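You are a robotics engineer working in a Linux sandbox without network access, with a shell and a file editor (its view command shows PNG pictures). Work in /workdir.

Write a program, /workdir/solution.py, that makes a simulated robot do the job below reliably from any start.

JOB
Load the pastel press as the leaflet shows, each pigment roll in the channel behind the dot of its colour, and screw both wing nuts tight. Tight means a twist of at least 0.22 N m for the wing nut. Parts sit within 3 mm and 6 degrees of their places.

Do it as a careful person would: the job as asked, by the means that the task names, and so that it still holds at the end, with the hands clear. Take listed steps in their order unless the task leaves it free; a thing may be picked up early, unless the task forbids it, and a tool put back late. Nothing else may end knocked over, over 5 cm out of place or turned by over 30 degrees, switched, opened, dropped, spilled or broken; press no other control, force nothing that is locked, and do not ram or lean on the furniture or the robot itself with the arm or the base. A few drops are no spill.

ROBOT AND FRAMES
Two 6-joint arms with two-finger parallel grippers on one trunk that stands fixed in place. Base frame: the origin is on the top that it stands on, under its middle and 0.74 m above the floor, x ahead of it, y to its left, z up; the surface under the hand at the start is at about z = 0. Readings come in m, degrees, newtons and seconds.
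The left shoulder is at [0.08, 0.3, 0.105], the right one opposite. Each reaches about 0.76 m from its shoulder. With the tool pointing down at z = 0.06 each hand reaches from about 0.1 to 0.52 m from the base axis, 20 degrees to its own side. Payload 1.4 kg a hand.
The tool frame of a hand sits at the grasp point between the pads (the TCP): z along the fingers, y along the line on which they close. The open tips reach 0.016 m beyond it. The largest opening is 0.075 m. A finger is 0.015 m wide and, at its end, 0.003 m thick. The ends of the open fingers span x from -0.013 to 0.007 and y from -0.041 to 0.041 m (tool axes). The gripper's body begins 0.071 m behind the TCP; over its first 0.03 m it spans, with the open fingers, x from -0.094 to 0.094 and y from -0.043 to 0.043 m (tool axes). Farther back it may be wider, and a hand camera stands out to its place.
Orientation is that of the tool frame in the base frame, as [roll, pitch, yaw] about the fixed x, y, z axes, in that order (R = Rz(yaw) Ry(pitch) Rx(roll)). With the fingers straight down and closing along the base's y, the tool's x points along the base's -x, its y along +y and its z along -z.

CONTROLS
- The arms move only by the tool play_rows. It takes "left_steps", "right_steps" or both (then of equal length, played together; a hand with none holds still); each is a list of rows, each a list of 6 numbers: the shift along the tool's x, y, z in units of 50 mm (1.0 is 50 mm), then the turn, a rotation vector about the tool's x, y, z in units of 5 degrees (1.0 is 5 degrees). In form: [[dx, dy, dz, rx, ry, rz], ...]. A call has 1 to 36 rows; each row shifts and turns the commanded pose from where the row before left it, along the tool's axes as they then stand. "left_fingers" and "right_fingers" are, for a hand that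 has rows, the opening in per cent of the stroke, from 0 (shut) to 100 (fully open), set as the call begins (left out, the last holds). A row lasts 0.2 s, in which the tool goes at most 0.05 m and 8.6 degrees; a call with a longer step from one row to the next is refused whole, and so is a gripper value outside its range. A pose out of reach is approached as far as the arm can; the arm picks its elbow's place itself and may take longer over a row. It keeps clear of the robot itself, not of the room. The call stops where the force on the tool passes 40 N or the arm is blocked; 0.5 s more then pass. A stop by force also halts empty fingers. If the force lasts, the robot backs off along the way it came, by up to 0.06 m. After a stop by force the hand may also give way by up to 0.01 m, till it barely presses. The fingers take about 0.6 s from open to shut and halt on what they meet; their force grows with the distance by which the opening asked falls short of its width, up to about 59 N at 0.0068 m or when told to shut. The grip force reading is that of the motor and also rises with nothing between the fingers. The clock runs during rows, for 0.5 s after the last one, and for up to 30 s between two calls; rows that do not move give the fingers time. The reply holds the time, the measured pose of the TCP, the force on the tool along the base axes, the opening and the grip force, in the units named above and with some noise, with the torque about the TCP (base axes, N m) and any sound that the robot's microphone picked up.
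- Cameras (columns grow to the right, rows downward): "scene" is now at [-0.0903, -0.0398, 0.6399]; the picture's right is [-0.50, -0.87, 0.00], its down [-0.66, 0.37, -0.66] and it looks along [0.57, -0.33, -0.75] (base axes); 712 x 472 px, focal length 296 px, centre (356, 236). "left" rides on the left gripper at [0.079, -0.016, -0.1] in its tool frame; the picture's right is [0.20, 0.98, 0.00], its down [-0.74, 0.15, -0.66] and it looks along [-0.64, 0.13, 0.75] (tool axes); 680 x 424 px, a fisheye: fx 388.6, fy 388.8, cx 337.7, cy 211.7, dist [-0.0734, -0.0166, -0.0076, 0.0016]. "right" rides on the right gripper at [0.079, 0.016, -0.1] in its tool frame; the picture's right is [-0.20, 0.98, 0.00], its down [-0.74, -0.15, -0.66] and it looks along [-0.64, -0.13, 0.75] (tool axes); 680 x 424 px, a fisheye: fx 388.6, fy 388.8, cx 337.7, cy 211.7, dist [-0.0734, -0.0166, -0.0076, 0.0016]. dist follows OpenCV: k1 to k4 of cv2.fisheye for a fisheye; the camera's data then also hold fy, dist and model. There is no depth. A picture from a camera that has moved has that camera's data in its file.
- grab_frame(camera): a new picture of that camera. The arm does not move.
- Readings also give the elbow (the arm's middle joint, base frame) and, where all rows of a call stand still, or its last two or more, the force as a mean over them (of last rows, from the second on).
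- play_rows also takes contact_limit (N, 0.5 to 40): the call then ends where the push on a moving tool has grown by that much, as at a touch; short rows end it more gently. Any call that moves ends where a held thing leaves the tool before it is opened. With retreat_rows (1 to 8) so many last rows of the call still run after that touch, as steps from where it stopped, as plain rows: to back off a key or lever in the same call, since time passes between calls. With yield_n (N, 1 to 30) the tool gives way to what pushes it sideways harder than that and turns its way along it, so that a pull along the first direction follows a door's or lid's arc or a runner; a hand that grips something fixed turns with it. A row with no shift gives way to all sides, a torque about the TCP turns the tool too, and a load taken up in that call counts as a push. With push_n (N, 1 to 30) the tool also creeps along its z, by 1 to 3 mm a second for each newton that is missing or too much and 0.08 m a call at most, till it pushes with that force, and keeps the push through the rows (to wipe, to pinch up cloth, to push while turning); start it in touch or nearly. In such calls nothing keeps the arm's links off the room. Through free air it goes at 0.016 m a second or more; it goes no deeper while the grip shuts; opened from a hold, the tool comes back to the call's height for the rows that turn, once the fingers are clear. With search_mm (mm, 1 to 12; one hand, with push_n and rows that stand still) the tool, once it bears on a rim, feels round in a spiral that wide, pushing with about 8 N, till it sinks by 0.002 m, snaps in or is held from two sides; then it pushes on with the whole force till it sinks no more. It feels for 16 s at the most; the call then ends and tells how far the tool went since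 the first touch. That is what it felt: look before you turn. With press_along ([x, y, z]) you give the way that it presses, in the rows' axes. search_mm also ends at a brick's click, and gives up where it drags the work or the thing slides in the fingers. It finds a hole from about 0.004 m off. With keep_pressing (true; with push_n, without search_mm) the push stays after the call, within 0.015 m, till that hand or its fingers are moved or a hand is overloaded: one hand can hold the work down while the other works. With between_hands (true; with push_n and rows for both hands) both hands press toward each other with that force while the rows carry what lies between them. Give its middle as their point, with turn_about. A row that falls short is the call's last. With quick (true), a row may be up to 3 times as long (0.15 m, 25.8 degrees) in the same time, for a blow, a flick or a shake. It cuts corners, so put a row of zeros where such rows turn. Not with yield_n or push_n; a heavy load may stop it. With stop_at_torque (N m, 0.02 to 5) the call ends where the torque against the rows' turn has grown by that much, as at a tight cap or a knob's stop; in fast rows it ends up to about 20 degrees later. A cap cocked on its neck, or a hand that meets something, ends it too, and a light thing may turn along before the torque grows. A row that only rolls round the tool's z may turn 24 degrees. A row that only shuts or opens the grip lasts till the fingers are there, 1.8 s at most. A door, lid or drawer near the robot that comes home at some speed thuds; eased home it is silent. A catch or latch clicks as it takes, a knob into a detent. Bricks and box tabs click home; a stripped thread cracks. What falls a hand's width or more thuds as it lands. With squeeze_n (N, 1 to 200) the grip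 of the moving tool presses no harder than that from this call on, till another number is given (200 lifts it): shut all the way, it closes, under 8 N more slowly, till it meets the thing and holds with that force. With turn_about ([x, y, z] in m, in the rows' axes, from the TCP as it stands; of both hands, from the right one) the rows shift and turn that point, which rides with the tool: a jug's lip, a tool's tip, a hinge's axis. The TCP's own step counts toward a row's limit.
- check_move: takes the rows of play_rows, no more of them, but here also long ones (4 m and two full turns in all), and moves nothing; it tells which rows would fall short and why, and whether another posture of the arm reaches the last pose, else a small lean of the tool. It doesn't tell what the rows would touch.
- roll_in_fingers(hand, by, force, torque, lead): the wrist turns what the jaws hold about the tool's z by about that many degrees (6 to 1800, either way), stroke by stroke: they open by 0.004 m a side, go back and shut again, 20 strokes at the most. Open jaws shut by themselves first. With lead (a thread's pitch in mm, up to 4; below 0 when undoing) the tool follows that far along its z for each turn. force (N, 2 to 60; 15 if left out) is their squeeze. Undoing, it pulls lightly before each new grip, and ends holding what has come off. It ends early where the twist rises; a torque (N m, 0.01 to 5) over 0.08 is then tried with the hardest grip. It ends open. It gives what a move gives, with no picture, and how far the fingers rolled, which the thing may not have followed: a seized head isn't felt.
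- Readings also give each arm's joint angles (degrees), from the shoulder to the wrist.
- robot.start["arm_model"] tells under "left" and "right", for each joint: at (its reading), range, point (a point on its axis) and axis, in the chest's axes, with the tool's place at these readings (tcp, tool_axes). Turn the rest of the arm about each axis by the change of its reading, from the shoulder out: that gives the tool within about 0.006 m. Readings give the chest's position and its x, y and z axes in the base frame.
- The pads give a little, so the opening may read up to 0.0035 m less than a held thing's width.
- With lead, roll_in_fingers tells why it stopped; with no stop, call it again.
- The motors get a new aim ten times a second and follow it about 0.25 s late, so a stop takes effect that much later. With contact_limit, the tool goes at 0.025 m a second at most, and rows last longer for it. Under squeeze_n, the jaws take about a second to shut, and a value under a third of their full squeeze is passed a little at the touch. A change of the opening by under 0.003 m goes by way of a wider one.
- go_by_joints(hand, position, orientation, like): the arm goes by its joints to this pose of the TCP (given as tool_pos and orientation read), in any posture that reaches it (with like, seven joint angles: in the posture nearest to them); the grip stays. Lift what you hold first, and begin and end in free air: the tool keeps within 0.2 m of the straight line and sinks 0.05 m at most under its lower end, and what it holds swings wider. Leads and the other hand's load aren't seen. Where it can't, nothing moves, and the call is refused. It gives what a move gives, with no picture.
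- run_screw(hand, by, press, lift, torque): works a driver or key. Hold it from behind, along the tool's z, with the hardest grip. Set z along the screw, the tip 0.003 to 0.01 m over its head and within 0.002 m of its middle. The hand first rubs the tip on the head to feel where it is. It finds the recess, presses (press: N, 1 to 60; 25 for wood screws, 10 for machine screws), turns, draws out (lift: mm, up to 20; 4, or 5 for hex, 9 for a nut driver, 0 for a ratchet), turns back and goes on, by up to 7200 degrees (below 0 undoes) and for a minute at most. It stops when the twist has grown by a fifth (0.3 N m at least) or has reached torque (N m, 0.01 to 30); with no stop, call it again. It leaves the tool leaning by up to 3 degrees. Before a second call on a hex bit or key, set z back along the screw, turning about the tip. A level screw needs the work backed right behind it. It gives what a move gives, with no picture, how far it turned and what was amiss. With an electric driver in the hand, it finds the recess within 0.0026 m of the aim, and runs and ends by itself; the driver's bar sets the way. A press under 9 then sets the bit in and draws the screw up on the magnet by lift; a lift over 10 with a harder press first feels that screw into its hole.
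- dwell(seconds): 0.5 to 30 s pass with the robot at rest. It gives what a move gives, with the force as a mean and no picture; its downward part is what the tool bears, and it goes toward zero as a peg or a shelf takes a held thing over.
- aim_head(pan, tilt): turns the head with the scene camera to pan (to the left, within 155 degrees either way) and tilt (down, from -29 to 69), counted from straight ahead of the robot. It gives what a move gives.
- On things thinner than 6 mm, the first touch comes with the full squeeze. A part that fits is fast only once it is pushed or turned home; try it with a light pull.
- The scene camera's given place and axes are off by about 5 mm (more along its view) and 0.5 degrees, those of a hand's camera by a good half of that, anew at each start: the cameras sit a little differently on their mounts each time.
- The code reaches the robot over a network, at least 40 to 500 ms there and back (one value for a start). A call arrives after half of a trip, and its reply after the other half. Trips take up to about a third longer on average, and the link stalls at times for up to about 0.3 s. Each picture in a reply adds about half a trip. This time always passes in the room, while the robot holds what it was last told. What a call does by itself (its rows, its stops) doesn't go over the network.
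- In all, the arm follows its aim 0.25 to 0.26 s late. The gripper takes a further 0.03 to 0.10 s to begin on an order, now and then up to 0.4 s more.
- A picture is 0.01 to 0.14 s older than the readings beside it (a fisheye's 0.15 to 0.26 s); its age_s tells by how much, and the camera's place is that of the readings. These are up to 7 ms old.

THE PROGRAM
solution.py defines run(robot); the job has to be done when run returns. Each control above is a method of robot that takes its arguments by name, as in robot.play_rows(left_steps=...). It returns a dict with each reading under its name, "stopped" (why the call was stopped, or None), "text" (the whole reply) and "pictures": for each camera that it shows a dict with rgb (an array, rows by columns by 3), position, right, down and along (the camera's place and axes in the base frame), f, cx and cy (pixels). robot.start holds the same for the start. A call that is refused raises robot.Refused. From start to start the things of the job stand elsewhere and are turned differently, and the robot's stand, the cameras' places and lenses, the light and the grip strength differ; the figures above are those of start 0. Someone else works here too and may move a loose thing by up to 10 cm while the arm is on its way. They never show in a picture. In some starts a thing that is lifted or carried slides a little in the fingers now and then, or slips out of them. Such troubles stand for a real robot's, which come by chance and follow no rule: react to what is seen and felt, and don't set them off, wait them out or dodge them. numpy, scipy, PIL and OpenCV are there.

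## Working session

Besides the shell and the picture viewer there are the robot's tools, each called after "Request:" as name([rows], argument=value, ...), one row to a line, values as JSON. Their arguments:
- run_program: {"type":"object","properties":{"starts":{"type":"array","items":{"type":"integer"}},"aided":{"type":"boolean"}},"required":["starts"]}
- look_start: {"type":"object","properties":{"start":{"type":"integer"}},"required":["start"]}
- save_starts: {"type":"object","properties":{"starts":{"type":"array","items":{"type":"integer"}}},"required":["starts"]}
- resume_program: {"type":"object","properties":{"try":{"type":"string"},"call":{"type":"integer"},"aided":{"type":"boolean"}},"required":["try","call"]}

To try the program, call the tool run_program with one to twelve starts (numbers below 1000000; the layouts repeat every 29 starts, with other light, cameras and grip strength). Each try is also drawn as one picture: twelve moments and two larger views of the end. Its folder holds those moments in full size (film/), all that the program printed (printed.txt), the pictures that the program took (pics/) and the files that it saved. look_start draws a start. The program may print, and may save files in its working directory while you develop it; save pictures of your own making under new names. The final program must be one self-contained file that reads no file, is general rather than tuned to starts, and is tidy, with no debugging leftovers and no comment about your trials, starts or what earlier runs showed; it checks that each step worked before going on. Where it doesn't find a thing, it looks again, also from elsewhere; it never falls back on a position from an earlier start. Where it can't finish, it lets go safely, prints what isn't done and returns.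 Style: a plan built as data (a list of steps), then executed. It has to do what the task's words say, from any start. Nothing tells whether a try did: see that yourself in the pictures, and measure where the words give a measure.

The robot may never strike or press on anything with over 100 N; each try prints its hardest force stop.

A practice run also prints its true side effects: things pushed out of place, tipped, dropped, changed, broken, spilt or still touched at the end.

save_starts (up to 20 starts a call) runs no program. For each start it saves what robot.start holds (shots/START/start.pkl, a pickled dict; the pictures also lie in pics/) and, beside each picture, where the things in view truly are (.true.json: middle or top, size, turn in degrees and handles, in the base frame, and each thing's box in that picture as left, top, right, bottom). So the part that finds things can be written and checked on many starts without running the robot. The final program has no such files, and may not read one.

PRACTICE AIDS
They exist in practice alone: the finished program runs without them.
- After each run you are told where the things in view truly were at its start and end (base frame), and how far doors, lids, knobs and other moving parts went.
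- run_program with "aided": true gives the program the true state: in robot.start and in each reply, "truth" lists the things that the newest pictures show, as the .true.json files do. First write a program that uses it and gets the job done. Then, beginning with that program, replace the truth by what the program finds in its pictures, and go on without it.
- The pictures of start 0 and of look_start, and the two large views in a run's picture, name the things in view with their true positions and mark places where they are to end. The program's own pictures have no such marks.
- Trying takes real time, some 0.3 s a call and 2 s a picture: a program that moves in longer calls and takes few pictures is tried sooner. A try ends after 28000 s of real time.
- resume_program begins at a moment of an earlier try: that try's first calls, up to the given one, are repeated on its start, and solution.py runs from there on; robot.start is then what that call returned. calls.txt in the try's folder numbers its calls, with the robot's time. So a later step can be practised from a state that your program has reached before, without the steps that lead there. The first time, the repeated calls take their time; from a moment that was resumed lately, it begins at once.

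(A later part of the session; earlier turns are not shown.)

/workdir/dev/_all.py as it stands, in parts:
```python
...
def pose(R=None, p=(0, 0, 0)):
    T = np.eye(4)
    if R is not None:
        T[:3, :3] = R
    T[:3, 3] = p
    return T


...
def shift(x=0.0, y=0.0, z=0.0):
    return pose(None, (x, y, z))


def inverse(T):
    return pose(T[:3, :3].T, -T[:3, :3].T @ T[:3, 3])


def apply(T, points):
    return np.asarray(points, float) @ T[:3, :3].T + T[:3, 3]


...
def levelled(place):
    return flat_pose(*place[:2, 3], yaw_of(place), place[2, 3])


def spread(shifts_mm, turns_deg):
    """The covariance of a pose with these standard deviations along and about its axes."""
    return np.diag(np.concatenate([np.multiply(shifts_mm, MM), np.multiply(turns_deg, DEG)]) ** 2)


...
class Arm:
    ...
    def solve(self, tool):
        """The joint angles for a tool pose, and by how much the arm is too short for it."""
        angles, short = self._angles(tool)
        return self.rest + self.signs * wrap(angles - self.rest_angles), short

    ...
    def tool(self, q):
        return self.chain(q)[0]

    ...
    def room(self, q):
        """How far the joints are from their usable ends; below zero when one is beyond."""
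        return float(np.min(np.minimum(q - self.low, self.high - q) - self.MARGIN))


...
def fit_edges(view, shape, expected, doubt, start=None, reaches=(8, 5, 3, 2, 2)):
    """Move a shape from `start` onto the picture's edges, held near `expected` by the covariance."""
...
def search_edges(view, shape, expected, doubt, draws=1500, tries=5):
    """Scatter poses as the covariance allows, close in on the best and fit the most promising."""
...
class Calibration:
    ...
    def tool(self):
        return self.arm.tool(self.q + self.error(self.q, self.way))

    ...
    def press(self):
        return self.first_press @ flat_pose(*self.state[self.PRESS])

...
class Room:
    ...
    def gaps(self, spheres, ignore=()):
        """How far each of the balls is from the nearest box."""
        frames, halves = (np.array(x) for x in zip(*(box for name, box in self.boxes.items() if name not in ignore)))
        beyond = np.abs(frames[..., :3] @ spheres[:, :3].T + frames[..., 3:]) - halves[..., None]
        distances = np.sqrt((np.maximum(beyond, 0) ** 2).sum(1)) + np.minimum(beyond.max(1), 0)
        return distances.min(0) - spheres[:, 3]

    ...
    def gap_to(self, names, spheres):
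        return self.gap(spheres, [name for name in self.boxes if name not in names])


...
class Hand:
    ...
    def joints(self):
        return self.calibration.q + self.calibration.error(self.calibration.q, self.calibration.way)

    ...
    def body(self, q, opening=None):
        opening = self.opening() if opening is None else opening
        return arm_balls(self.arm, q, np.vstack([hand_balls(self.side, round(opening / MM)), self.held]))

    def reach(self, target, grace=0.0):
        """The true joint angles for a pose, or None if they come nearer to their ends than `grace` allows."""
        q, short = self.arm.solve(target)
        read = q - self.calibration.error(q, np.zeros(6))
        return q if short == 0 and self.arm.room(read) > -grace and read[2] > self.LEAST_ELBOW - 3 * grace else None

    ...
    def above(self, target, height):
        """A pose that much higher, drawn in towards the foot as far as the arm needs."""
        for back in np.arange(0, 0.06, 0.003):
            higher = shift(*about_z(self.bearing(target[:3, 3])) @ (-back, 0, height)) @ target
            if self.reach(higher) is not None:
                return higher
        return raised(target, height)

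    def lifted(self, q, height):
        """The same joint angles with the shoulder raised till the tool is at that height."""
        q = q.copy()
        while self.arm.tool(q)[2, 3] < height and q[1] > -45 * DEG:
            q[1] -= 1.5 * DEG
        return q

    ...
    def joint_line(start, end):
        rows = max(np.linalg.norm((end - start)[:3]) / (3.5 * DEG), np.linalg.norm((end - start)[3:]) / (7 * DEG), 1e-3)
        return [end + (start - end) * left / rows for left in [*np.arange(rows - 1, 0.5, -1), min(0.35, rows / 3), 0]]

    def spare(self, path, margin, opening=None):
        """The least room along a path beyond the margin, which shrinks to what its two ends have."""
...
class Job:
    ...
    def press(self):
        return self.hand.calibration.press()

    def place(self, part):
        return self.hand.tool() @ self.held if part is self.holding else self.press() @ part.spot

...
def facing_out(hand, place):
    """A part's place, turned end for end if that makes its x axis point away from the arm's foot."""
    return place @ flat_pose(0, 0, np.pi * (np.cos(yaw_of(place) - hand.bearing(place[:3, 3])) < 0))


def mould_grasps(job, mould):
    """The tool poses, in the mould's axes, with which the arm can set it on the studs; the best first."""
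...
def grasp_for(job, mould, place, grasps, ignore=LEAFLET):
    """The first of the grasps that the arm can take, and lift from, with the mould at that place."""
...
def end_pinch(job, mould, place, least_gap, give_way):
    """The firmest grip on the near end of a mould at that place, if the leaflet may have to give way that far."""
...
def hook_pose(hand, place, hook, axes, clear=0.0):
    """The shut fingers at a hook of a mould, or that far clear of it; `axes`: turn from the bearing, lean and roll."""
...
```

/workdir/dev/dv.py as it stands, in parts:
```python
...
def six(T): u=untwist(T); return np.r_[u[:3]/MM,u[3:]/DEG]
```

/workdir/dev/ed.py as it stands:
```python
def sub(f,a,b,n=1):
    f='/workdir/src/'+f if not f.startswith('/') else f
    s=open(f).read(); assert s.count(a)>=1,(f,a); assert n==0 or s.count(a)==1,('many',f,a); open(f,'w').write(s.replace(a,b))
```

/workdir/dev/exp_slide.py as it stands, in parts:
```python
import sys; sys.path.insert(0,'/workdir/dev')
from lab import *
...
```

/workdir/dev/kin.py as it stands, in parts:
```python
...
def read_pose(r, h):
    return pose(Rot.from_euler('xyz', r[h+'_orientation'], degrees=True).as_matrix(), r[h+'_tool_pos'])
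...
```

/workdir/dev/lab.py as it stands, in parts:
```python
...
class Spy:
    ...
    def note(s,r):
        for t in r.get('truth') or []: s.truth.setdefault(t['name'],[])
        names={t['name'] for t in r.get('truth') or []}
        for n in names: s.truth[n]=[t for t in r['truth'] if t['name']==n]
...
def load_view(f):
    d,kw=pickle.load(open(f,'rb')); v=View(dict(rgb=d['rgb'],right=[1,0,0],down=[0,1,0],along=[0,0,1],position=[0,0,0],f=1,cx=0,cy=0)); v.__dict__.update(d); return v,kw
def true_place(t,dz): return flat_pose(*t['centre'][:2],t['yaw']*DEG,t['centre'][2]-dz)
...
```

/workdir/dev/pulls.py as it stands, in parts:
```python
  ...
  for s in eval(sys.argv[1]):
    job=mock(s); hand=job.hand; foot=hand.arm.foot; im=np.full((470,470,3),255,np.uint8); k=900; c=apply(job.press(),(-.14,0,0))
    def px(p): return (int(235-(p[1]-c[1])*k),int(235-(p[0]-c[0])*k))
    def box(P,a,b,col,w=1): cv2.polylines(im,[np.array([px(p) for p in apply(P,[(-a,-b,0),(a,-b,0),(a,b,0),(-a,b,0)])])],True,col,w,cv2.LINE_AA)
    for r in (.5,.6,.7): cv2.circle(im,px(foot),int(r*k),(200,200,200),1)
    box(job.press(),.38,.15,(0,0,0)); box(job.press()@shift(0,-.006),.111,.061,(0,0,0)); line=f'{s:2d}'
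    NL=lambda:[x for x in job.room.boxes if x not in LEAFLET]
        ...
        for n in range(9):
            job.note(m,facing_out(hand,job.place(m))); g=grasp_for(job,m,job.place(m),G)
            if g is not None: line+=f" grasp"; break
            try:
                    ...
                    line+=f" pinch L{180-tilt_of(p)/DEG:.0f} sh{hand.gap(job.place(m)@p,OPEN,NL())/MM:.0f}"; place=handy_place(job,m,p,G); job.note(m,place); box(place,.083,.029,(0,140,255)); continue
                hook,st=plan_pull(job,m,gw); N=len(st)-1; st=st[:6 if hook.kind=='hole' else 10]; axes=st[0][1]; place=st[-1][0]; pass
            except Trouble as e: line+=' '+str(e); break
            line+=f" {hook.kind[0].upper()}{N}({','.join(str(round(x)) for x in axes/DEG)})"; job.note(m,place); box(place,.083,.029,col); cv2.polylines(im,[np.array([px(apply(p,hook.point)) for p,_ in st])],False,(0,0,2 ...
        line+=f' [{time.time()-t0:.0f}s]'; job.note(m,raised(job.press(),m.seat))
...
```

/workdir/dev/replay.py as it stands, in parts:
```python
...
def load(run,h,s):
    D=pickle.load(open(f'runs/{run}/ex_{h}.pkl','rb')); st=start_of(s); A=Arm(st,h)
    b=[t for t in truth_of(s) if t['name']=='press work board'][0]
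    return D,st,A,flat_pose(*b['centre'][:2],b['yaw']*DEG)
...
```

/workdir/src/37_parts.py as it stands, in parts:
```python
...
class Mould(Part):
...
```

View /workdir/v/a.png

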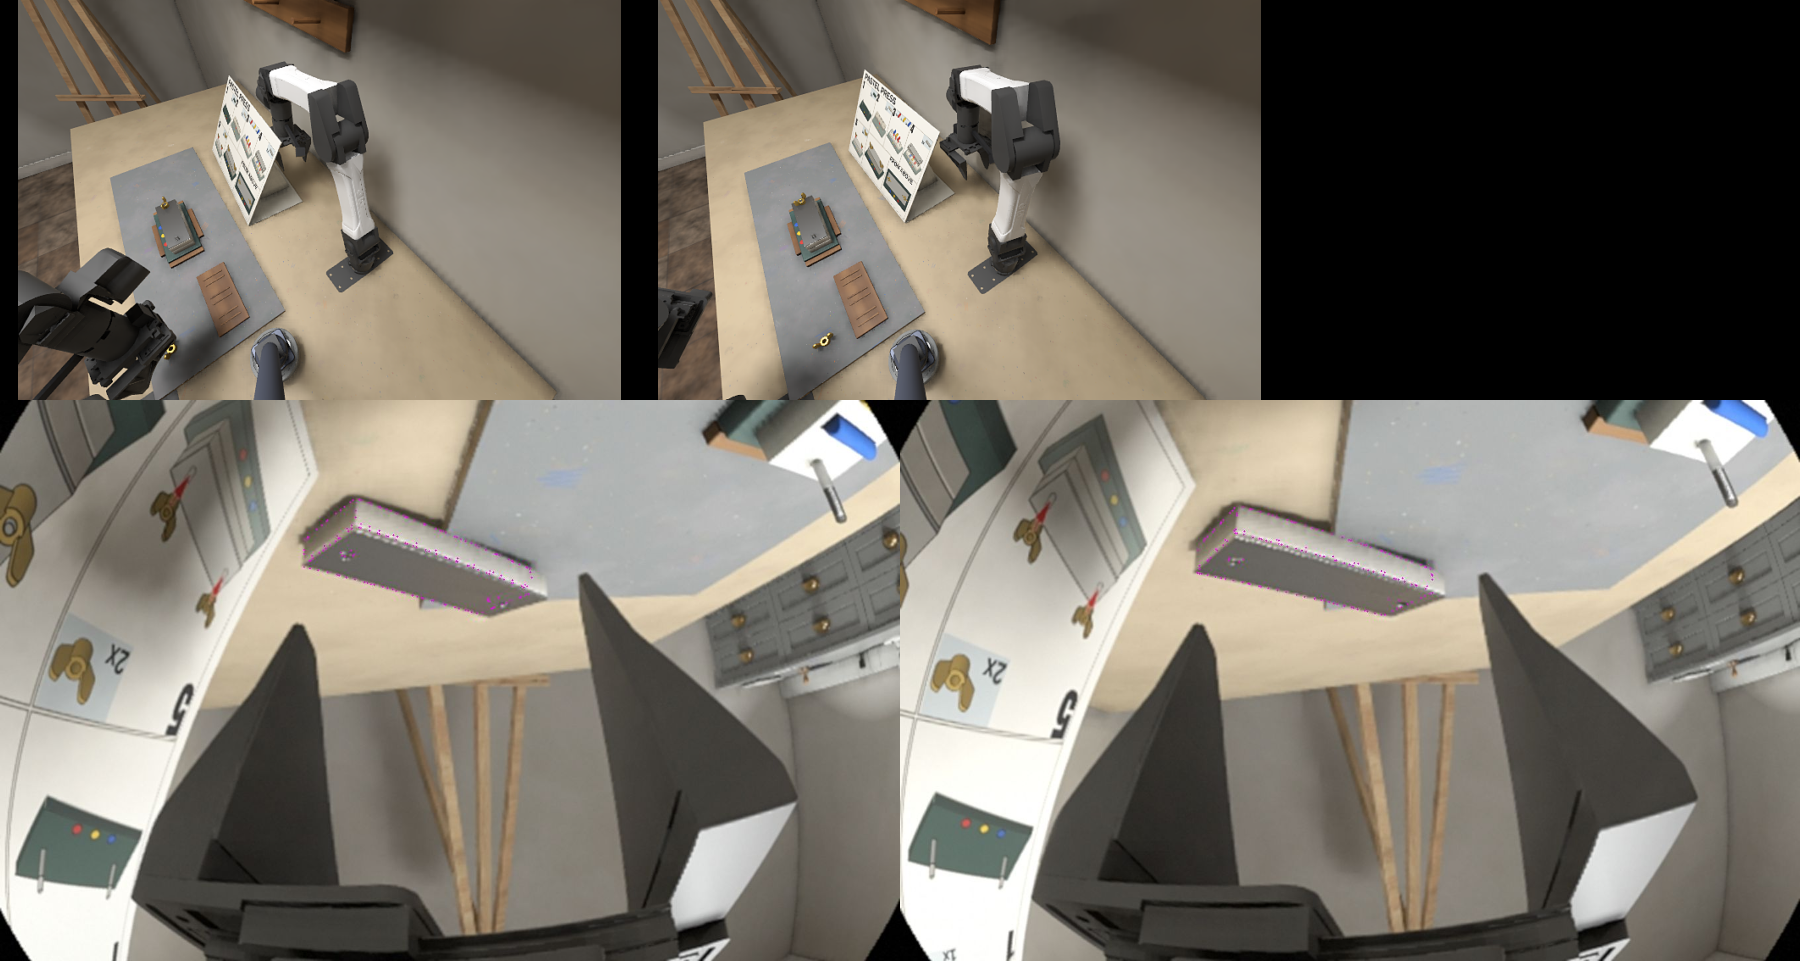

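```bash
cd /workdir; sed -n '48,130p' src/37_parts.py; sed -n '/^class Fit/,$p' src/20_view.py
```

```text
class Part:
    """A loose part of the press: its look, its box in mm, and its place in the press's axes.

    A part that was not where it was expected counts as upset: it may lie in some odd way.
    """

    def __init__(self, name, shape, colour, low, high, mass):
        self.name, self.shape, self.colour, self.mass = name, shape, colour, mass
        self.low, self.high = np.array(low, float), np.array(high, float)
        self.middle = (self.low + self.high) / 2 * MM
        self.spot, self.fitted, self.upset = None, False, False

    def search(self, view, masks, room):
        """The fits of this part wherever the view shows something like it."""
        fits = [search_edges(view, self.shape, place, doubt, 600, 3) for place, doubt in self.guesses(view, masks, room)]
        fits = [fit_edges(view, self.shape, fit.place if tumbled(fit.place) else levelled(fit.place),
                          self.doubt(fit.place), fit.place, (3, 2, 2)) for fit in fits]
        return [fit for fit in fits if self.shows_in(fit) and self.coloured(view, masks, fit.place)]

    def doubt(self, place):
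        """How far from that place the part is looked for."""
        return spread([5, 5, 5], [8, 8, 8]) if tumbled(place) else self.LYING

    def settled(self, place, eye, room):
        return place

    def coloured(self, view, masks, place):
        """Whether the view has the part's colour at enough of the points that must have it."""
        pixels = view.project(apply(place, self.core))
        return view.sample(pixels, masks[self.colour].astype(np.float32))[view.shows(pixels)].sum() >= 4

    def shows_in(self, fit, hemmed_in=False):
        """Whether a fit is good enough; less is asked where fingers or a mould cover much of the part."""
        return fit.share > (0.3 if hemmed_in else self.LEAST_SHARE) and fit.count > self.LEAST_COUNT

    def balls(self):
        radius = (self.high - self.low).min() / 2
        corners = zip(self.low + radius, self.high - radius)
        centres = grid(*(np.linspace(a, b, 1 + int(np.ceil((b - a) / (2 * radius)))) for a, b in corners))
        return np.column_stack([centres, np.full(len(centres), radius)]) * MM


class Hook(NamedTuple):
    """A point at the top of a mould by which a fingertip can move it, and the side from which the tip comes."""

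    kind: str
    point: tuple
    out: tuple = (0, 0, 1)


class Mould(Part):
    LYING, HELD = spread([8, 8, 4], [3, 2.5, 5]), spread([2.5, 1, 2.5], [2, 3, 1])
    LEAST_SHARE, LEAST_COUNT = 0.5, 50
    JAWS = Jaws(OPEN, 57.8 * MM, 200)

    def __init__(self, name, shape, colour, height, seat, mass, channels_up):
        super().__init__(name, shape, colour, (-83, -29, 0), (83, 29, height / MM), mass)
        self.height, self.seat = height, seat
        self.hooks = []
        for end in (-1, 1):
            self.hooks += [Hook("hole", (end * STUD_X, 0, height)), Hook("wall", (end * 83 * MM, 0, height), (end, 0, 0))]
            for side in (-1, 1):
                self.hooks += [Hook("wall", (end * x * MM, side * 29 * MM, height), (0, side, 0)) for x in (20, 60)]
                self.hooks += [Hook("channel", (end * CHANNEL_PITCH, side * 18 * MM, height))] * channels_up
        self.core = grid((-58, -52, 52, 58), (-18, 0, 18), height / MM) * MM

    def guesses(self, view, masks, room):
        """Where the view shows an oblong of the mould's colour with board or table round it."""
        image = cv2.GaussianBlur(np.dstack([masks[self.colour], masks["ground"]]).astype(np.float32), (0, 0), 1.5)
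        along, across, top = (-70, -52, -17, 17, 52, 70), (-14, 14), self.height / MM + 7
        inner, outer = (np.vstack([grid(along, (-29 - way, 29 + way), top), grid((-83 - way, 83 + way), across, top)])
                        for way in (-9, 11))

        def merit(places):
            (a, a_shows), (b, b_shows) = (sample_at(view, image, points, places) for points in (inner, outer))
            return (a_shows * (a[..., 0] - 0.5 + b_shows * a[..., 0] * (b[..., 1] - b[..., 0]))).mean(1)
        middle = view.on_plane(view.centre - (0, 90), top * MM)[:2]
        places = best_places(merit, 3, (0.016, 0.016, 7.5 * DEG), (*middle - 0.3, 0), (*middle + 0.3, np.pi))
        good = merit(np.array([(*place[:2, 3], yaw_of(place)) for place in places])) > (0.1 if self.upset else 0.4)
        places = [raised(place, 7 * MM) for place, ok in zip(places, good) if ok]
        found = [(place, spread([6, 6, 4], [4, 3, 3])) for place in places]
        for place in places * self.upset:
            for nearer, pitch in grid((0.06, 0.16), (-18, 0, 18), 0)[:, :2]:
class Fit:
    """A pose found in a picture, what the picture says about it, and how well the edges agree."""
    place: np.ndarray
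    information: np.ndarray
    share: float = 0.0
    count: int = 0
    score: float = -np.inf

    def support(self):
        return self.share * self.count

    def noise(self):
        """The covariance of the pose, allowing for errors that neighbouring edge points share."""
        vague = np.linalg.inv(spread([100] * 3, [30] * 3))
        return 4 * np.linalg.inv(self.information + vague) + spread([0.1] * 3, [0.04] * 3)


def best_fit(fits):
    return max(fits, key=lambda fit: fit.score)


def fit_edges(view, shape, expected, doubt, start=None, reaches=(8, 5, 3, 2, 2)):
    """Move a shape from `start` onto the picture's edges, held near `expected` by the covariance."""
    place = expected if start is None else start
    stiffness = np.linalg.inv(doubt)
    to_camera = inverse(view.pose)
    for reach in reaches:
        points, pixels, normals, signs = seen_edges(view, shape, place)
        if len(points) < 8:
            return Fit(expected, np.zeros((6, 6)))
        offsets, contrast = view.nearest_edges(pixels, normals, reach, signs)
        targets = pixels + offsets[:, None] * normals
        trust = np.clip((contrast - 0.015) / 0.08, 0, 1)
        for _ in range(3):
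            relative = to_camera @ place
            in_camera = apply(relative, points)
            here = view.pixels(in_camera)
            moved = view.pixels(in_camera[:, None] + 1e-5 * relative[:3, :3].T)
            slope = np.einsum("nkc,nc->nk", moved - here[:, None], normals) / 1e-5
            jacobian = np.hstack([slope, np.cross(points, slope)])
            miss = ((here - targets) * normals).sum(1)
            weight = trust / (1 + (miss / (0.25 * reach)) ** 2) / (0.35 * reach) ** 2
            information = jacobian.T @ (jacobian * weight[:, None])
            away = untwist(inverse(expected) @ place)
            pull = jacobian.T @ (weight * miss) + stiffness @ away
            place = place @ twist(-np.linalg.solve(information + stiffness, pull))
    agree = (contrast > 0.025) * np.exp(-(miss / 0.9) ** 2)
    return Fit(place, information, float(agree.mean()), len(points), float(agree.sum() - away @ stiffness @ away / 2))


def rough_scores(view, rows, expected, twists, tolerance):
    """How well outline points lie on edges, for many small moves away from a pose at once."""
    relative = inverse(view.pose) @ expected
    turns = relative[:3, :3] @ Rotation.from_rotvec(twists[:, 3:]).as_matrix()
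    points = rows[:, :3] @ turns.transpose(0, 2, 1) + apply(relative, twists[:, :3])[:, None]
    pixels = view.pixels(points)
    along = view.pixels(points + MM * rows[:, 3:6] @ turns.transpose(0, 2, 1)) - pixels
    way = np.rint(np.arctan2(-along[..., 0], along[..., 1]) * 8 / np.pi).astype(int) % 8
    u, v = np.moveaxis(np.clip(np.rint(pixels), 0, (view.width - 1, view.height - 1)).astype(int), 2, 0)
    closeness = np.maximum(0, 1 - view.edge_distances[v, u, way] / tolerance)
    return np.where(view.shows(pixels), closeness, 0.25).mean(1)


def search_edges(view, shape, expected, doubt, draws=1500, tries=5):
    """Scatter poses as the covariance allows, close in on the best and fit the most promising."""
    random, root = np.random.default_rng(0), np.linalg.cholesky(doubt)
    rows = shape(apply(inverse(expected), view.pose[:3, 3]) / MM).rows()
    rows = rows[random.permutation(len(rows))[:90]]
    twists = random.normal(size=(draws, 6)) @ root.T
    for tolerance, scatter in ((14, 0.25), (8, 0.1), (5, 0.04)):
        best = twists[np.argsort(-rough_scores(view, rows, expected, twists, tolerance))[:draws // 30]]
        twists = np.vstack([best, np.repeat(best, 15, 0) + scatter * random.normal(size=(15 * len(best), 6)) @ root.T])
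    starts = [np.zeros(6)]
    for draw in twists[np.argsort(-rough_scores(view, rows, expected, twists, 4))]:
        if len(starts) < tries and all(np.linalg.norm(np.linalg.solve(root, draw - s)) > 0.8 for s in starts):
            starts.append(draw)
    return best_fit(fit_edges(view, shape, expected, doubt, expected @ twist(start)) for start in starts)
```

```bash
cd /workdir; sed -n '130,160p' src/37_parts.py; cd dev; python - <<'E'
from lab import *
for n in (214,216,219):
    v,kw=load_view(f'/workdir/runs/035_start218/views/{n:04d}.pkl'); P=kw['items'][0]
    b=kw['truth']['press work board'][0]; C=kw['press']@inverse(true_place(b,0)@shift(z=-b['centre'][2])); t=kw['truth']['steel-backed upper mould'][0]
    print(n,kw['tag'],P[:3,3]/MM,six(inverse(levelled(P))@P)[3:],t)
    T=C@true_place(t,.01)
    f=fit_edges(v,upper_outline,P,Mould.LYING,P,(3,2,2)); print('  cur',f.share,f.count,f.score)
    for k in (.88,.92,.96,1.04):
        eye=v.pose[:3,3]; Q=pose(P[:3,:3],eye+(P[:3,3]-eye)*k); f=search_edges(v,upper_outline,Q,spread([3,3,3],[2,2,2]),300,2); print('  ',k,round(f.share,2),f.count,round(f.score,1),f.place[:3,3]/MM,six(inverse(levelled(f.place))@f.place)[3:5])
    print('  true',T[:3,3]/MM)
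E
```

```text
            for nearer, pitch in grid((0.06, 0.16), (-18, 0, 18), 0)[:, :2]:
                propped = shift(*nearer * (view.pose - place)[:3, 3]) @ place @ pose(about_y(pitch * DEG))
                found.append((propped, spread([8, 8, 8], [12, 8, 6])))
        return found


class Roll(Part):
    LYING, HELD = spread([5, 5, 6], [6, 0.01, 10]), spread([2.5, 0.3, 2.5], [2, 0.01, 2])
    LEAST_SHARE, LEAST_COUNT = 0.55, 15
    JAWS = Jaws(58 * MM, 44.4 * MM, 10)

    def __init__(self, colour):
        super().__init__(colour + " roll", partial(roll_outline, colour), colour, (-8, -22.5, -8), (8, 22.5, 8), 0.015)
        self.core = grid(0, (-17, -8, 0, 8, 17), 0) * MM

    def guesses(self, view, masks, room):
        points = patches(view, masks[self.colour], room, ROLL_RADIUS, 2 * ROLL_RADIUS * ROLL_LENGTH)
        return [(flat_pose(*point[:2], yaw, point[2]), spread([4, 4, 6], [12 if self.upset else 4, 0.01, 15]))
                for point in points for yaw in np.arange(4) * np.pi / 4]

    def doubt(self, place):
        return self.LYING

    def settled(self, place, eye, room):
        """A roll that seems to hover is farther along the line of sight than it looks."""
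        ray, hover = place[:3, 3] - eye, room.gap(np.array([(*place[:3, 3], ROLL_RADIUS)]), (self.name,))
        return shift(*ray * 0.65 * hover / -ray[2]) @ place if -3 * MM < hover < 9 * MM else place


class Nut(Part):
    LYING, HELD = spread([5, 5, 4], [1, 1, 10]), spread([1.5, 0.3, 1.5], [1, 2, 2])
214 found upper mould [ 610.48 -641.69   -1.24] [-0.58 -4.08 -0.02] {'name': 'steel-backed upper mould', 'centre': [0.6, -0.622, 0.02], 'size': [0.166, 0.058, 0.02], 'yaw': -170.0, 'tilt': 7, 'foot_top_z': [0.0, 0.039]}
  cur 0.7861823598673675 166 130.48575201690107
   0.88 0.62 186 112.6 [ 583.58 -611.34   15.45] [ 3.39 -4.58]
   0.92 0.7 168 113.3 [ 596.24 -619.1    11.12] [ 2.24 -4.58]
   0.96 0.75 165 119.0 [ 607.58 -636.93    1.46] [ 0.1  -4.44]
   1.04 0.74 166 119.6 [ 614.35 -647.91   -4.74] [-1.45 -3.91]
  true [ 596.76 -622.68   10.  ]
216 track upper mould [ 610.63 -637.74   -0.01] [-0.76 -4.09 -0.03] {'name': 'steel-backed upper mould', 'centre': [0.6, -0.622, 0.02], 'size': [0.166, 0.058, 0.02], 'yaw': -170.0, 'tilt': 7, 'foot_top_z': [0.0, 0.039]}
  cur 0.7704800388609997 179 137.912882678047
   0.88 0.67 186 118.5 [ 584.68 -612.36   16.15] [ 3.7  -4.05]
   0.92 0.67 183 118.7 [ 588.98 -616.64   13.45] [ 2.86 -4.91]
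   0.96 0.69 173 116.1 [ 606.55 -629.81    5.16] [ 0.31 -5.73]
   1.04 0.76 166 120.3 [ 613.6  -641.13   -2.19] [-1.37 -4.03]
  true [ 596.75 -622.67   10.  ]
219 track upper mould [ 610.56 -638.51    0.28] [-0.49 -5.3  -0.02] {'name': 'steel-backed upper mould', 'centre': [0.6, -0.622, 0.02], 'size': [0.166, 0.058, 0.02], 'yaw': -170.0, 'tilt': 7, 'foot_top_z': [0.0, 0.039]}
  cur 0.7842102481019706 163 127.81697726502406
   0.88 0.68 180 118.4 [ 585.94 -612.09   15.53] [ 3.47 -4.27]
   0.92 0.69 180 121.0 [ 589.31 -615.65   13.53] [ 2.76 -4.83]
   0.96 0.67 172 110.8 [ 607.71 -632.07    4.14] [ 0.24 -6.34]
   1.04 0.74 160 114.4 [ 613.16 -643.44   -2.57] [-1.27 -4.74]
  true [ 596.73 -622.69   10.  ]
```

```bash
cd /workdir/dev; cat > /tmp/t.py <<'E'
import sys; sys.path.insert(0,'/workdir/dev')
from lab import *
dv.DEV=lambda *a,**k:None
n,t,(job,)=pickle.load(open('/workdir/ck035/218_s10.pkl','rb')); hand=job.hand
v,kw=load_view('/workdir/runs/035_start218/views/0219.pkl'); job.leaflet=kw['leaflet']; m=job.upper
hand.calibration.q=hand.arm.solve(v.read_pose@inverse(hand.calibration.mount))[0]
job.note(m,facing_out(hand,kw['items'][0])); hand.reply=dict(hand.reply,right_opening=.075)
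G=mould_grasps(job,m); g=grasp_for(job,m,job.place(m),G,LEAFLET) 
if g is None: g=end_pinch(job,m,job.place(m),.002,.03); print('pinch')
T=job.place(m)@g; goal=hand.reach(hand.above(T,.045),.05); start=hand.joints(); print(start/DEG,goal/DEG,'moved',np.linalg.norm((job.leaflet-job.first_leaflet)[:3,3]))
def rep(q):
    b=hand.body(q); return {k:(round(job.room.gap_to((k,),b)/MM),int(job.room.gaps(b,[x for x in job.room.boxes if x!=k]).argmin())) for k in job.room.boxes if job.room.gap_to((k,),b)<.03}
print('start',rep(start),'goal',rep(goal),'grasp',rep(hand.arm.solve(T)[0]),len(hand.body(start)))
level=max(hand.arm.tool(q)[2,3] for q in (start,goal))
for height in (0, *(level + lift for lift in (0, 0.025, 0.05, 0.09, 0.14, 0.2))):
    corners = [start, hand.lifted(start, height), hand.lifted(goal, height), goal]
    path = [start] + [q for a, b in zip(corners, corners[1:]) if np.any(a != b) for q in hand.joint_line(a, b)]
    gs=[job.room.gap(hand.body(q)) for q in path]; k=int(np.argmin(gs)); print(round(height,3),round(hand.spare(path,.015,OPEN)/MM),k,len(path),rep(path[k]))
E
python /tmp/t.py; grep -E "push|pushed" ../runs/035_start218/log.txt | cut -c1-150
```

```text
pinch
[-26.15  10.54 100.26  29.65  93.3    3.99] [-42.5   60.19  35.09  53.06  55.71 -43.11] moved 0.034746329746486684
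start {'sheet': (19, 1)} goal {'sheet': (-20, 2)} grasp {'table': (2, 47), 'board': (25, 50), 'sheet': (-20, 2), 'stand': (2, 28), 'upper mould': (8, 47)} 143
0 -34 25 26 {'sheet': (-20, 2)}
0.12 -32 27 28 {'sheet': (-20, 2)}
0.145 -33 30 31 {'sheet': (-20, 2)}
0.17 -30 31 32 {'sheet': (-20, 2)}
0.21 -32 35 36 {'sheet': (-20, 2)}
0.26 -34 39 40 {'sheet': (-20, 2)}
0.32 -30 44 45 {'sheet': (-20, 2)}
26 push options=[  17. -998.   17. -998.   16. -999.   15. -999.   17. -998.   17. -998.   13. -999.    7. -999.]
30 pushed share 0.65 n 35 gap=-0.02 moved=0.009
33 pushed share 0.72 n 32 gap=-0.013 moved=0.012
36 pushed share 0.71 n 33 gap=-0.008 moved=0.017
39 pushed share 0.81 n 33 gap=-0.005 moved=0.023
42 pushed share 0.87 n 31 gap=-0.001 moved=0.028
45 pushed share 0.89 n 24 gap=0.004 moved=0.033
```

```bash
cd /workdir/dev; python - <<'E'
from ed import sub
f='/workdir/dev/pulls.py'
sub(f,"k=900; c=apply(job.press(),(-.14,0,0))","k=520; c=apply(job.press(),(-.05,.08,0))")
sub(f,"line=f'{s:2d}'","line=f'{s:2d}'; box(job.press()@job.leaflet@shift(0,.0965),.21,.0965,(255,0,0)); cv2.circle(im,px(foot),int(.042*k),(0,0,0),1)")
sub(f,"""line+=f" grasp"; break""","""line+=f" grasp sh{hand.gap(job.place(m)@g,OPEN,NL())/MM:.0f}"; break""")
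sub(f,"g=grasp_for(job,m,job.place(m),G)","g=grasp_for(job,m,job.place(m),G,()); g=grasp_for(job,m,job.place(m),G) if g is None else g")
sub(f,"place=st[-1][0]; pass","place=st[-1][0]; sh=min(hand.gap(hook_pose(hand,p,hook,a),0,NL()) for p,a in st)")
sub(f,"""for x in axes/DEG)})";""","""for x in axes/DEG)})sh{sh/MM:.0f}";""")
E
(python pulls.py '(15,0,13,18,14,5,12,17)' ../v/a.png > /tmp/p0.txt 2>&1 &  python pulls.py '[s for s in range(29) if s not in (15,0,13,18,14,5,12,17,9,24)]' ../v/p1.png > /tmp/p1.txt 2>&1; wait); sort -n /tmp/p0.txt /tmp/p1.txt | cut -c1-330 | sed 's/ \[[0-9]*s\]//g'
```

```text
 0 | L: H4(0,55,0)sh24 pinch L52 sh30 grasp sh25 | U: W4(0,45,0)sh7 pinch L45 sh-9 grasp sh12
 1 | L: H6(0,50,0)sh30 pinch L50 sh35 grasp sh29 | U: grasp sh9
 2 | L: C8(0,55,0)sh31 pinch L42 sh37 grasp sh31 | U: grasp sh50
 3 | L: pinch L40 sh12 grasp sh3 | U: grasp sh-11
 4 | L: H5(0,35,0)sh-19 grasp sh-25 | U: grasp sh38
 5 | L: H3(0,50,-20)sh-16 pinch L50 sh-14 grasp sh8 | U: grasp sh-37
 6 | L: C6(0,55,-35)sh42 pinch L48 sh47 grasp sh42 | U: grasp sh37
 7 | L: pinch L30 sh43 grasp sh2 | U: grasp sh-26
 8 | L: grasp sh72 | U: grasp sh35
10 | L: H5(0,50,-35)sh24 pinch L48 sh26 grasp sh17 | U: pinch L45 sh13 grasp sh8
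11 | L: pinch L45 sh360 grasp sh273 | U: H6(15,55,-65)sh179 pinch L52 sh231 grasp sh276
12 | L: pinch L50 sh-6 grasp sh3 | U: grasp sh32
13 | L: pinch L45 sh22 grasp sh6 | U: W2(15,60,-50)sh-27 H8(15,60,-65)sh-20 H3(0,55,0)sh-13 pinch L55 sh-18 grasp sh1
14 | L: C9(0,55,-50)sh-0 pinch L48 sh-5 grasp sh1 | U: grasp sh25
15 | L: C22(-15,60,50)sh-32 H3(0,40,0)sh-27 pinch L38 sh-32 grasp sh0 | U: H14(0,40,0)sh-38 H7(0,35,0)sh-37 grasp sh-38
16 | L: C11(-15,60,80)sh176 pinch L52 sh226 grasp sh276 | U: H3(-15,45,0)sh205 pinch L48 sh172 grasp sh276
17 | L: grasp sh18 | U: pinch L48 sh-7 grasp sh3
18 | L: H3(0,45,-50)sh56 pinch L45 sh56 grasp sh35 | U: pinch L57 sh-13 grasp sh25
19 | L: pinch L50 sh270 grasp sh228 | U: H2(0,50,0)sh54 pinch L52 sh7 grasp sh228
20 | L: C5(15,55,-50)sh-5 pinch L50 sh6 grasp sh22 | U: grasp sh-14
21 | L: H3(0,45,0)sh32 pinch L45 sh34 grasp sh29 | U: pinch L45 sh42 grasp sh29
22 | L: grasp sh8 | U: grasp sh-37
23 | L: pinch L42 sh54 grasp sh53 | U: grasp sh44
25 | L: pinch L45 sh264 grasp sh269 | U: H4(0,50,-35)sh82 pinch L52 sh63 grasp sh269
26 | L: C8(0,55,0)sh14 pinch L48 sh16 grasp sh13 | U: pinch L48 sh13 grasp sh5
27 | L: grasp sh5 | U: grasp sh60
28 | L: grasp sh270 | U: pinch L52 sh77 grasp sh286
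```

View /workdir/v/a.png

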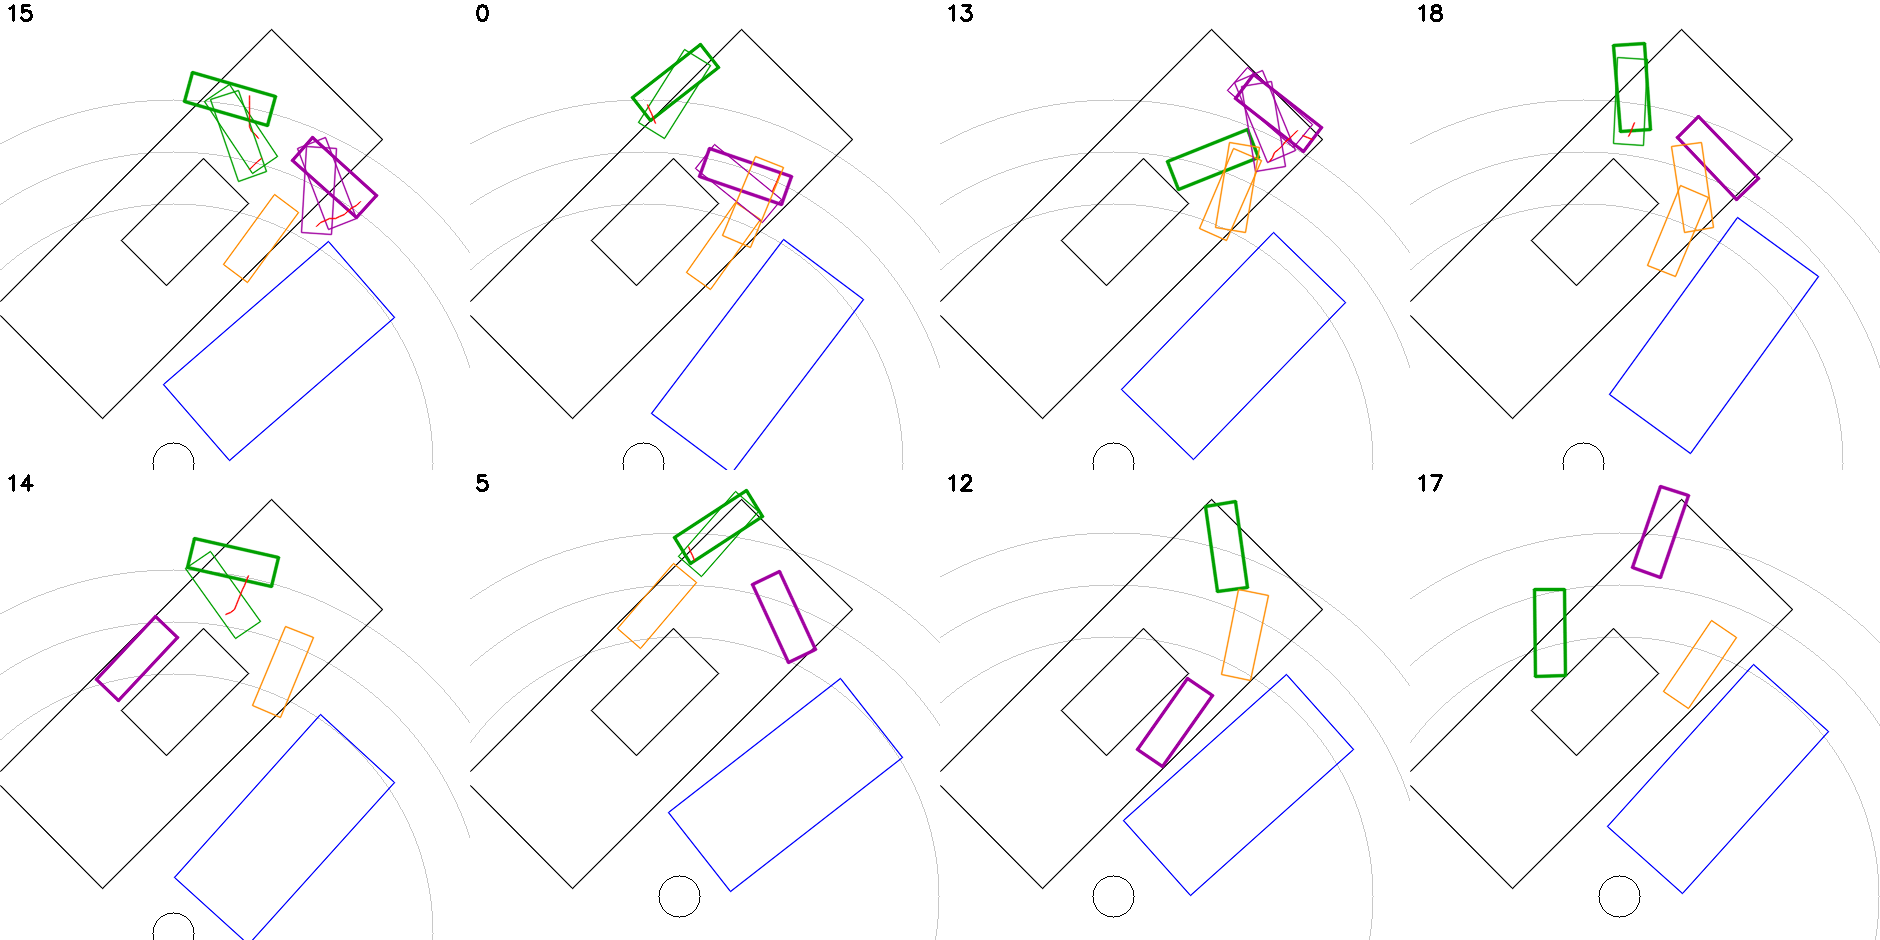

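```bash
cd /workdir; wc -l src/*.py; ls dev; cat src/45_room.py
```

```text
   141 src/00_head.py
    87 src/10_arm.py
   280 src/20_view.py
   134 src/30_shapes.py
   106 src/35_scene.py
   174 src/37_parts.py
    91 src/40_calibration.py
    62 src/45_room.py
   247 src/50_hand.py
   257 src/60_job.py
   117 src/65_parts.py
   332 src/70_moulds.py
    93 src/75_rolls.py
   216 src/80_nuts.py
    76 src/90_plan.py
  2413 total
__pycache__
_all.py
a.py
ba.py
bias.py
build.py
cal1.pkl
cal1.py
cal2.py
cam.py
crop.py
dbg.py
det.py
dv.py
ed.py
edge.py
evalroll.py
ex.py
exp_slide.py
fing.py
fing2.py
fing3.pkl
fing3.py
fing4.py
heldfit.py
kin.py
lab.py
lay.py
plotlay.py
pulls.py
pullstat.py
replay.pkl
replay.py
sh.py
shapefit.py
shapefit2.py
sheet.py
src_026
src_027
src_035
zoom.py
# ---------------------------------------------------------------------------------- clearances

def balls(a, b, radius):
    """A row of overlapping balls from one point to another: x, y, z and radius of each."""
    count = 2 + int(np.linalg.norm(np.subtract(b, a)) / (1.5 * radius))
    return np.column_stack([np.linspace(a, b, count), np.full(count, radius)])


def moved_balls(T, spheres):
    return np.column_stack([apply(T, spheres[:, :3]), spheres[:, 3]])


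@cache
def hand_balls(side, opening_mm):
    """The gripper and its camera as balls in the tool's axes."""
    camera = (86, 17 if side == "right" else -17, -108)
    parts = [balls((-15, 0, -125), camera, 8), [(*camera, 17)], balls((-44, 0, -105), (-44, 0, -175), 32)]
    parts += [balls((-8, y, -76), (-82, y, -76), 15) for y in (-29, 0, 29)]
    for z, back, radius in ((13.5, -6.5, 2), (9, -11, 2.2), (3, -16, 2.6), (-4, -22, 3), (-12, -30, 4),
                            (-22, -38, 6), (-33, -52, 8), (-45, -80, 11), (-58, -100, 13)):
        for y in (opening_mm / 2 + radius, -opening_mm / 2 - radius):
            parts.append(balls((6.4 - radius, y, z), (back + radius, y, z), radius))
    return np.vstack(parts) * MM


def arm_balls(arm, q, in_hand):
    """The links of an arm as balls, with those given in the tool's axes."""
    tool, p, axes = arm.chain(q)
    knuckle = p[2] + 0.06 * unit(cross(p[3] - p[2], axes[2])) + 0.015 * unit(p[3] - p[2])
    links = [(p[1], p[2], 0.042, 7), (p[2], knuckle, 0.056, 2), (knuckle, p[3], 0.04, 6), (p[3], p[4], 0.044, 3)]
    rows = [np.column_stack([a + np.arange(n)[:, None] / (n - 1) * (b - a), np.full(n, r)]) for a, b, r, n in links]
    return np.vstack(rows + [moved_balls(tool, in_hand)])


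class Room:
    """What stands on the table, as boxes."""

    def __init__(self):
        self.boxes = {}
        self.put("table", np.eye(4), (-2000, -2000, -1000), (2000, 2000, 0))

    def put(self, name, place, low, high):
        """Enter a box by two corners, in mm and in the axes of `place`."""
        self.boxes[name] = (inverse(place @ shift(*np.add(low, high) * MM / 2))[:3], np.subtract(high, low) * MM / 2)

    def remove(self, name):
        self.boxes.pop(name, None)

    def gaps(self, spheres, ignore=()):
        """How far each of the balls is from the nearest box."""
        frames, halves = (np.array(x) for x in zip(*(box for name, box in self.boxes.items() if name not in ignore)))
        beyond = np.abs(frames[..., :3] @ spheres[:, :3].T + frames[..., 3:]) - halves[..., None]
        distances = np.sqrt((np.maximum(beyond, 0) ** 2).sum(1)) + np.minimum(beyond.max(1), 0)
        return distances.min(0) - spheres[:, 3]

    def gap(self, spheres, ignore=()):
        return float(self.gaps(spheres, ignore).min())

    def gap_to(self, names, spheres):
        return self.gap(spheres, [name for name in self.boxes if name not in names])
```

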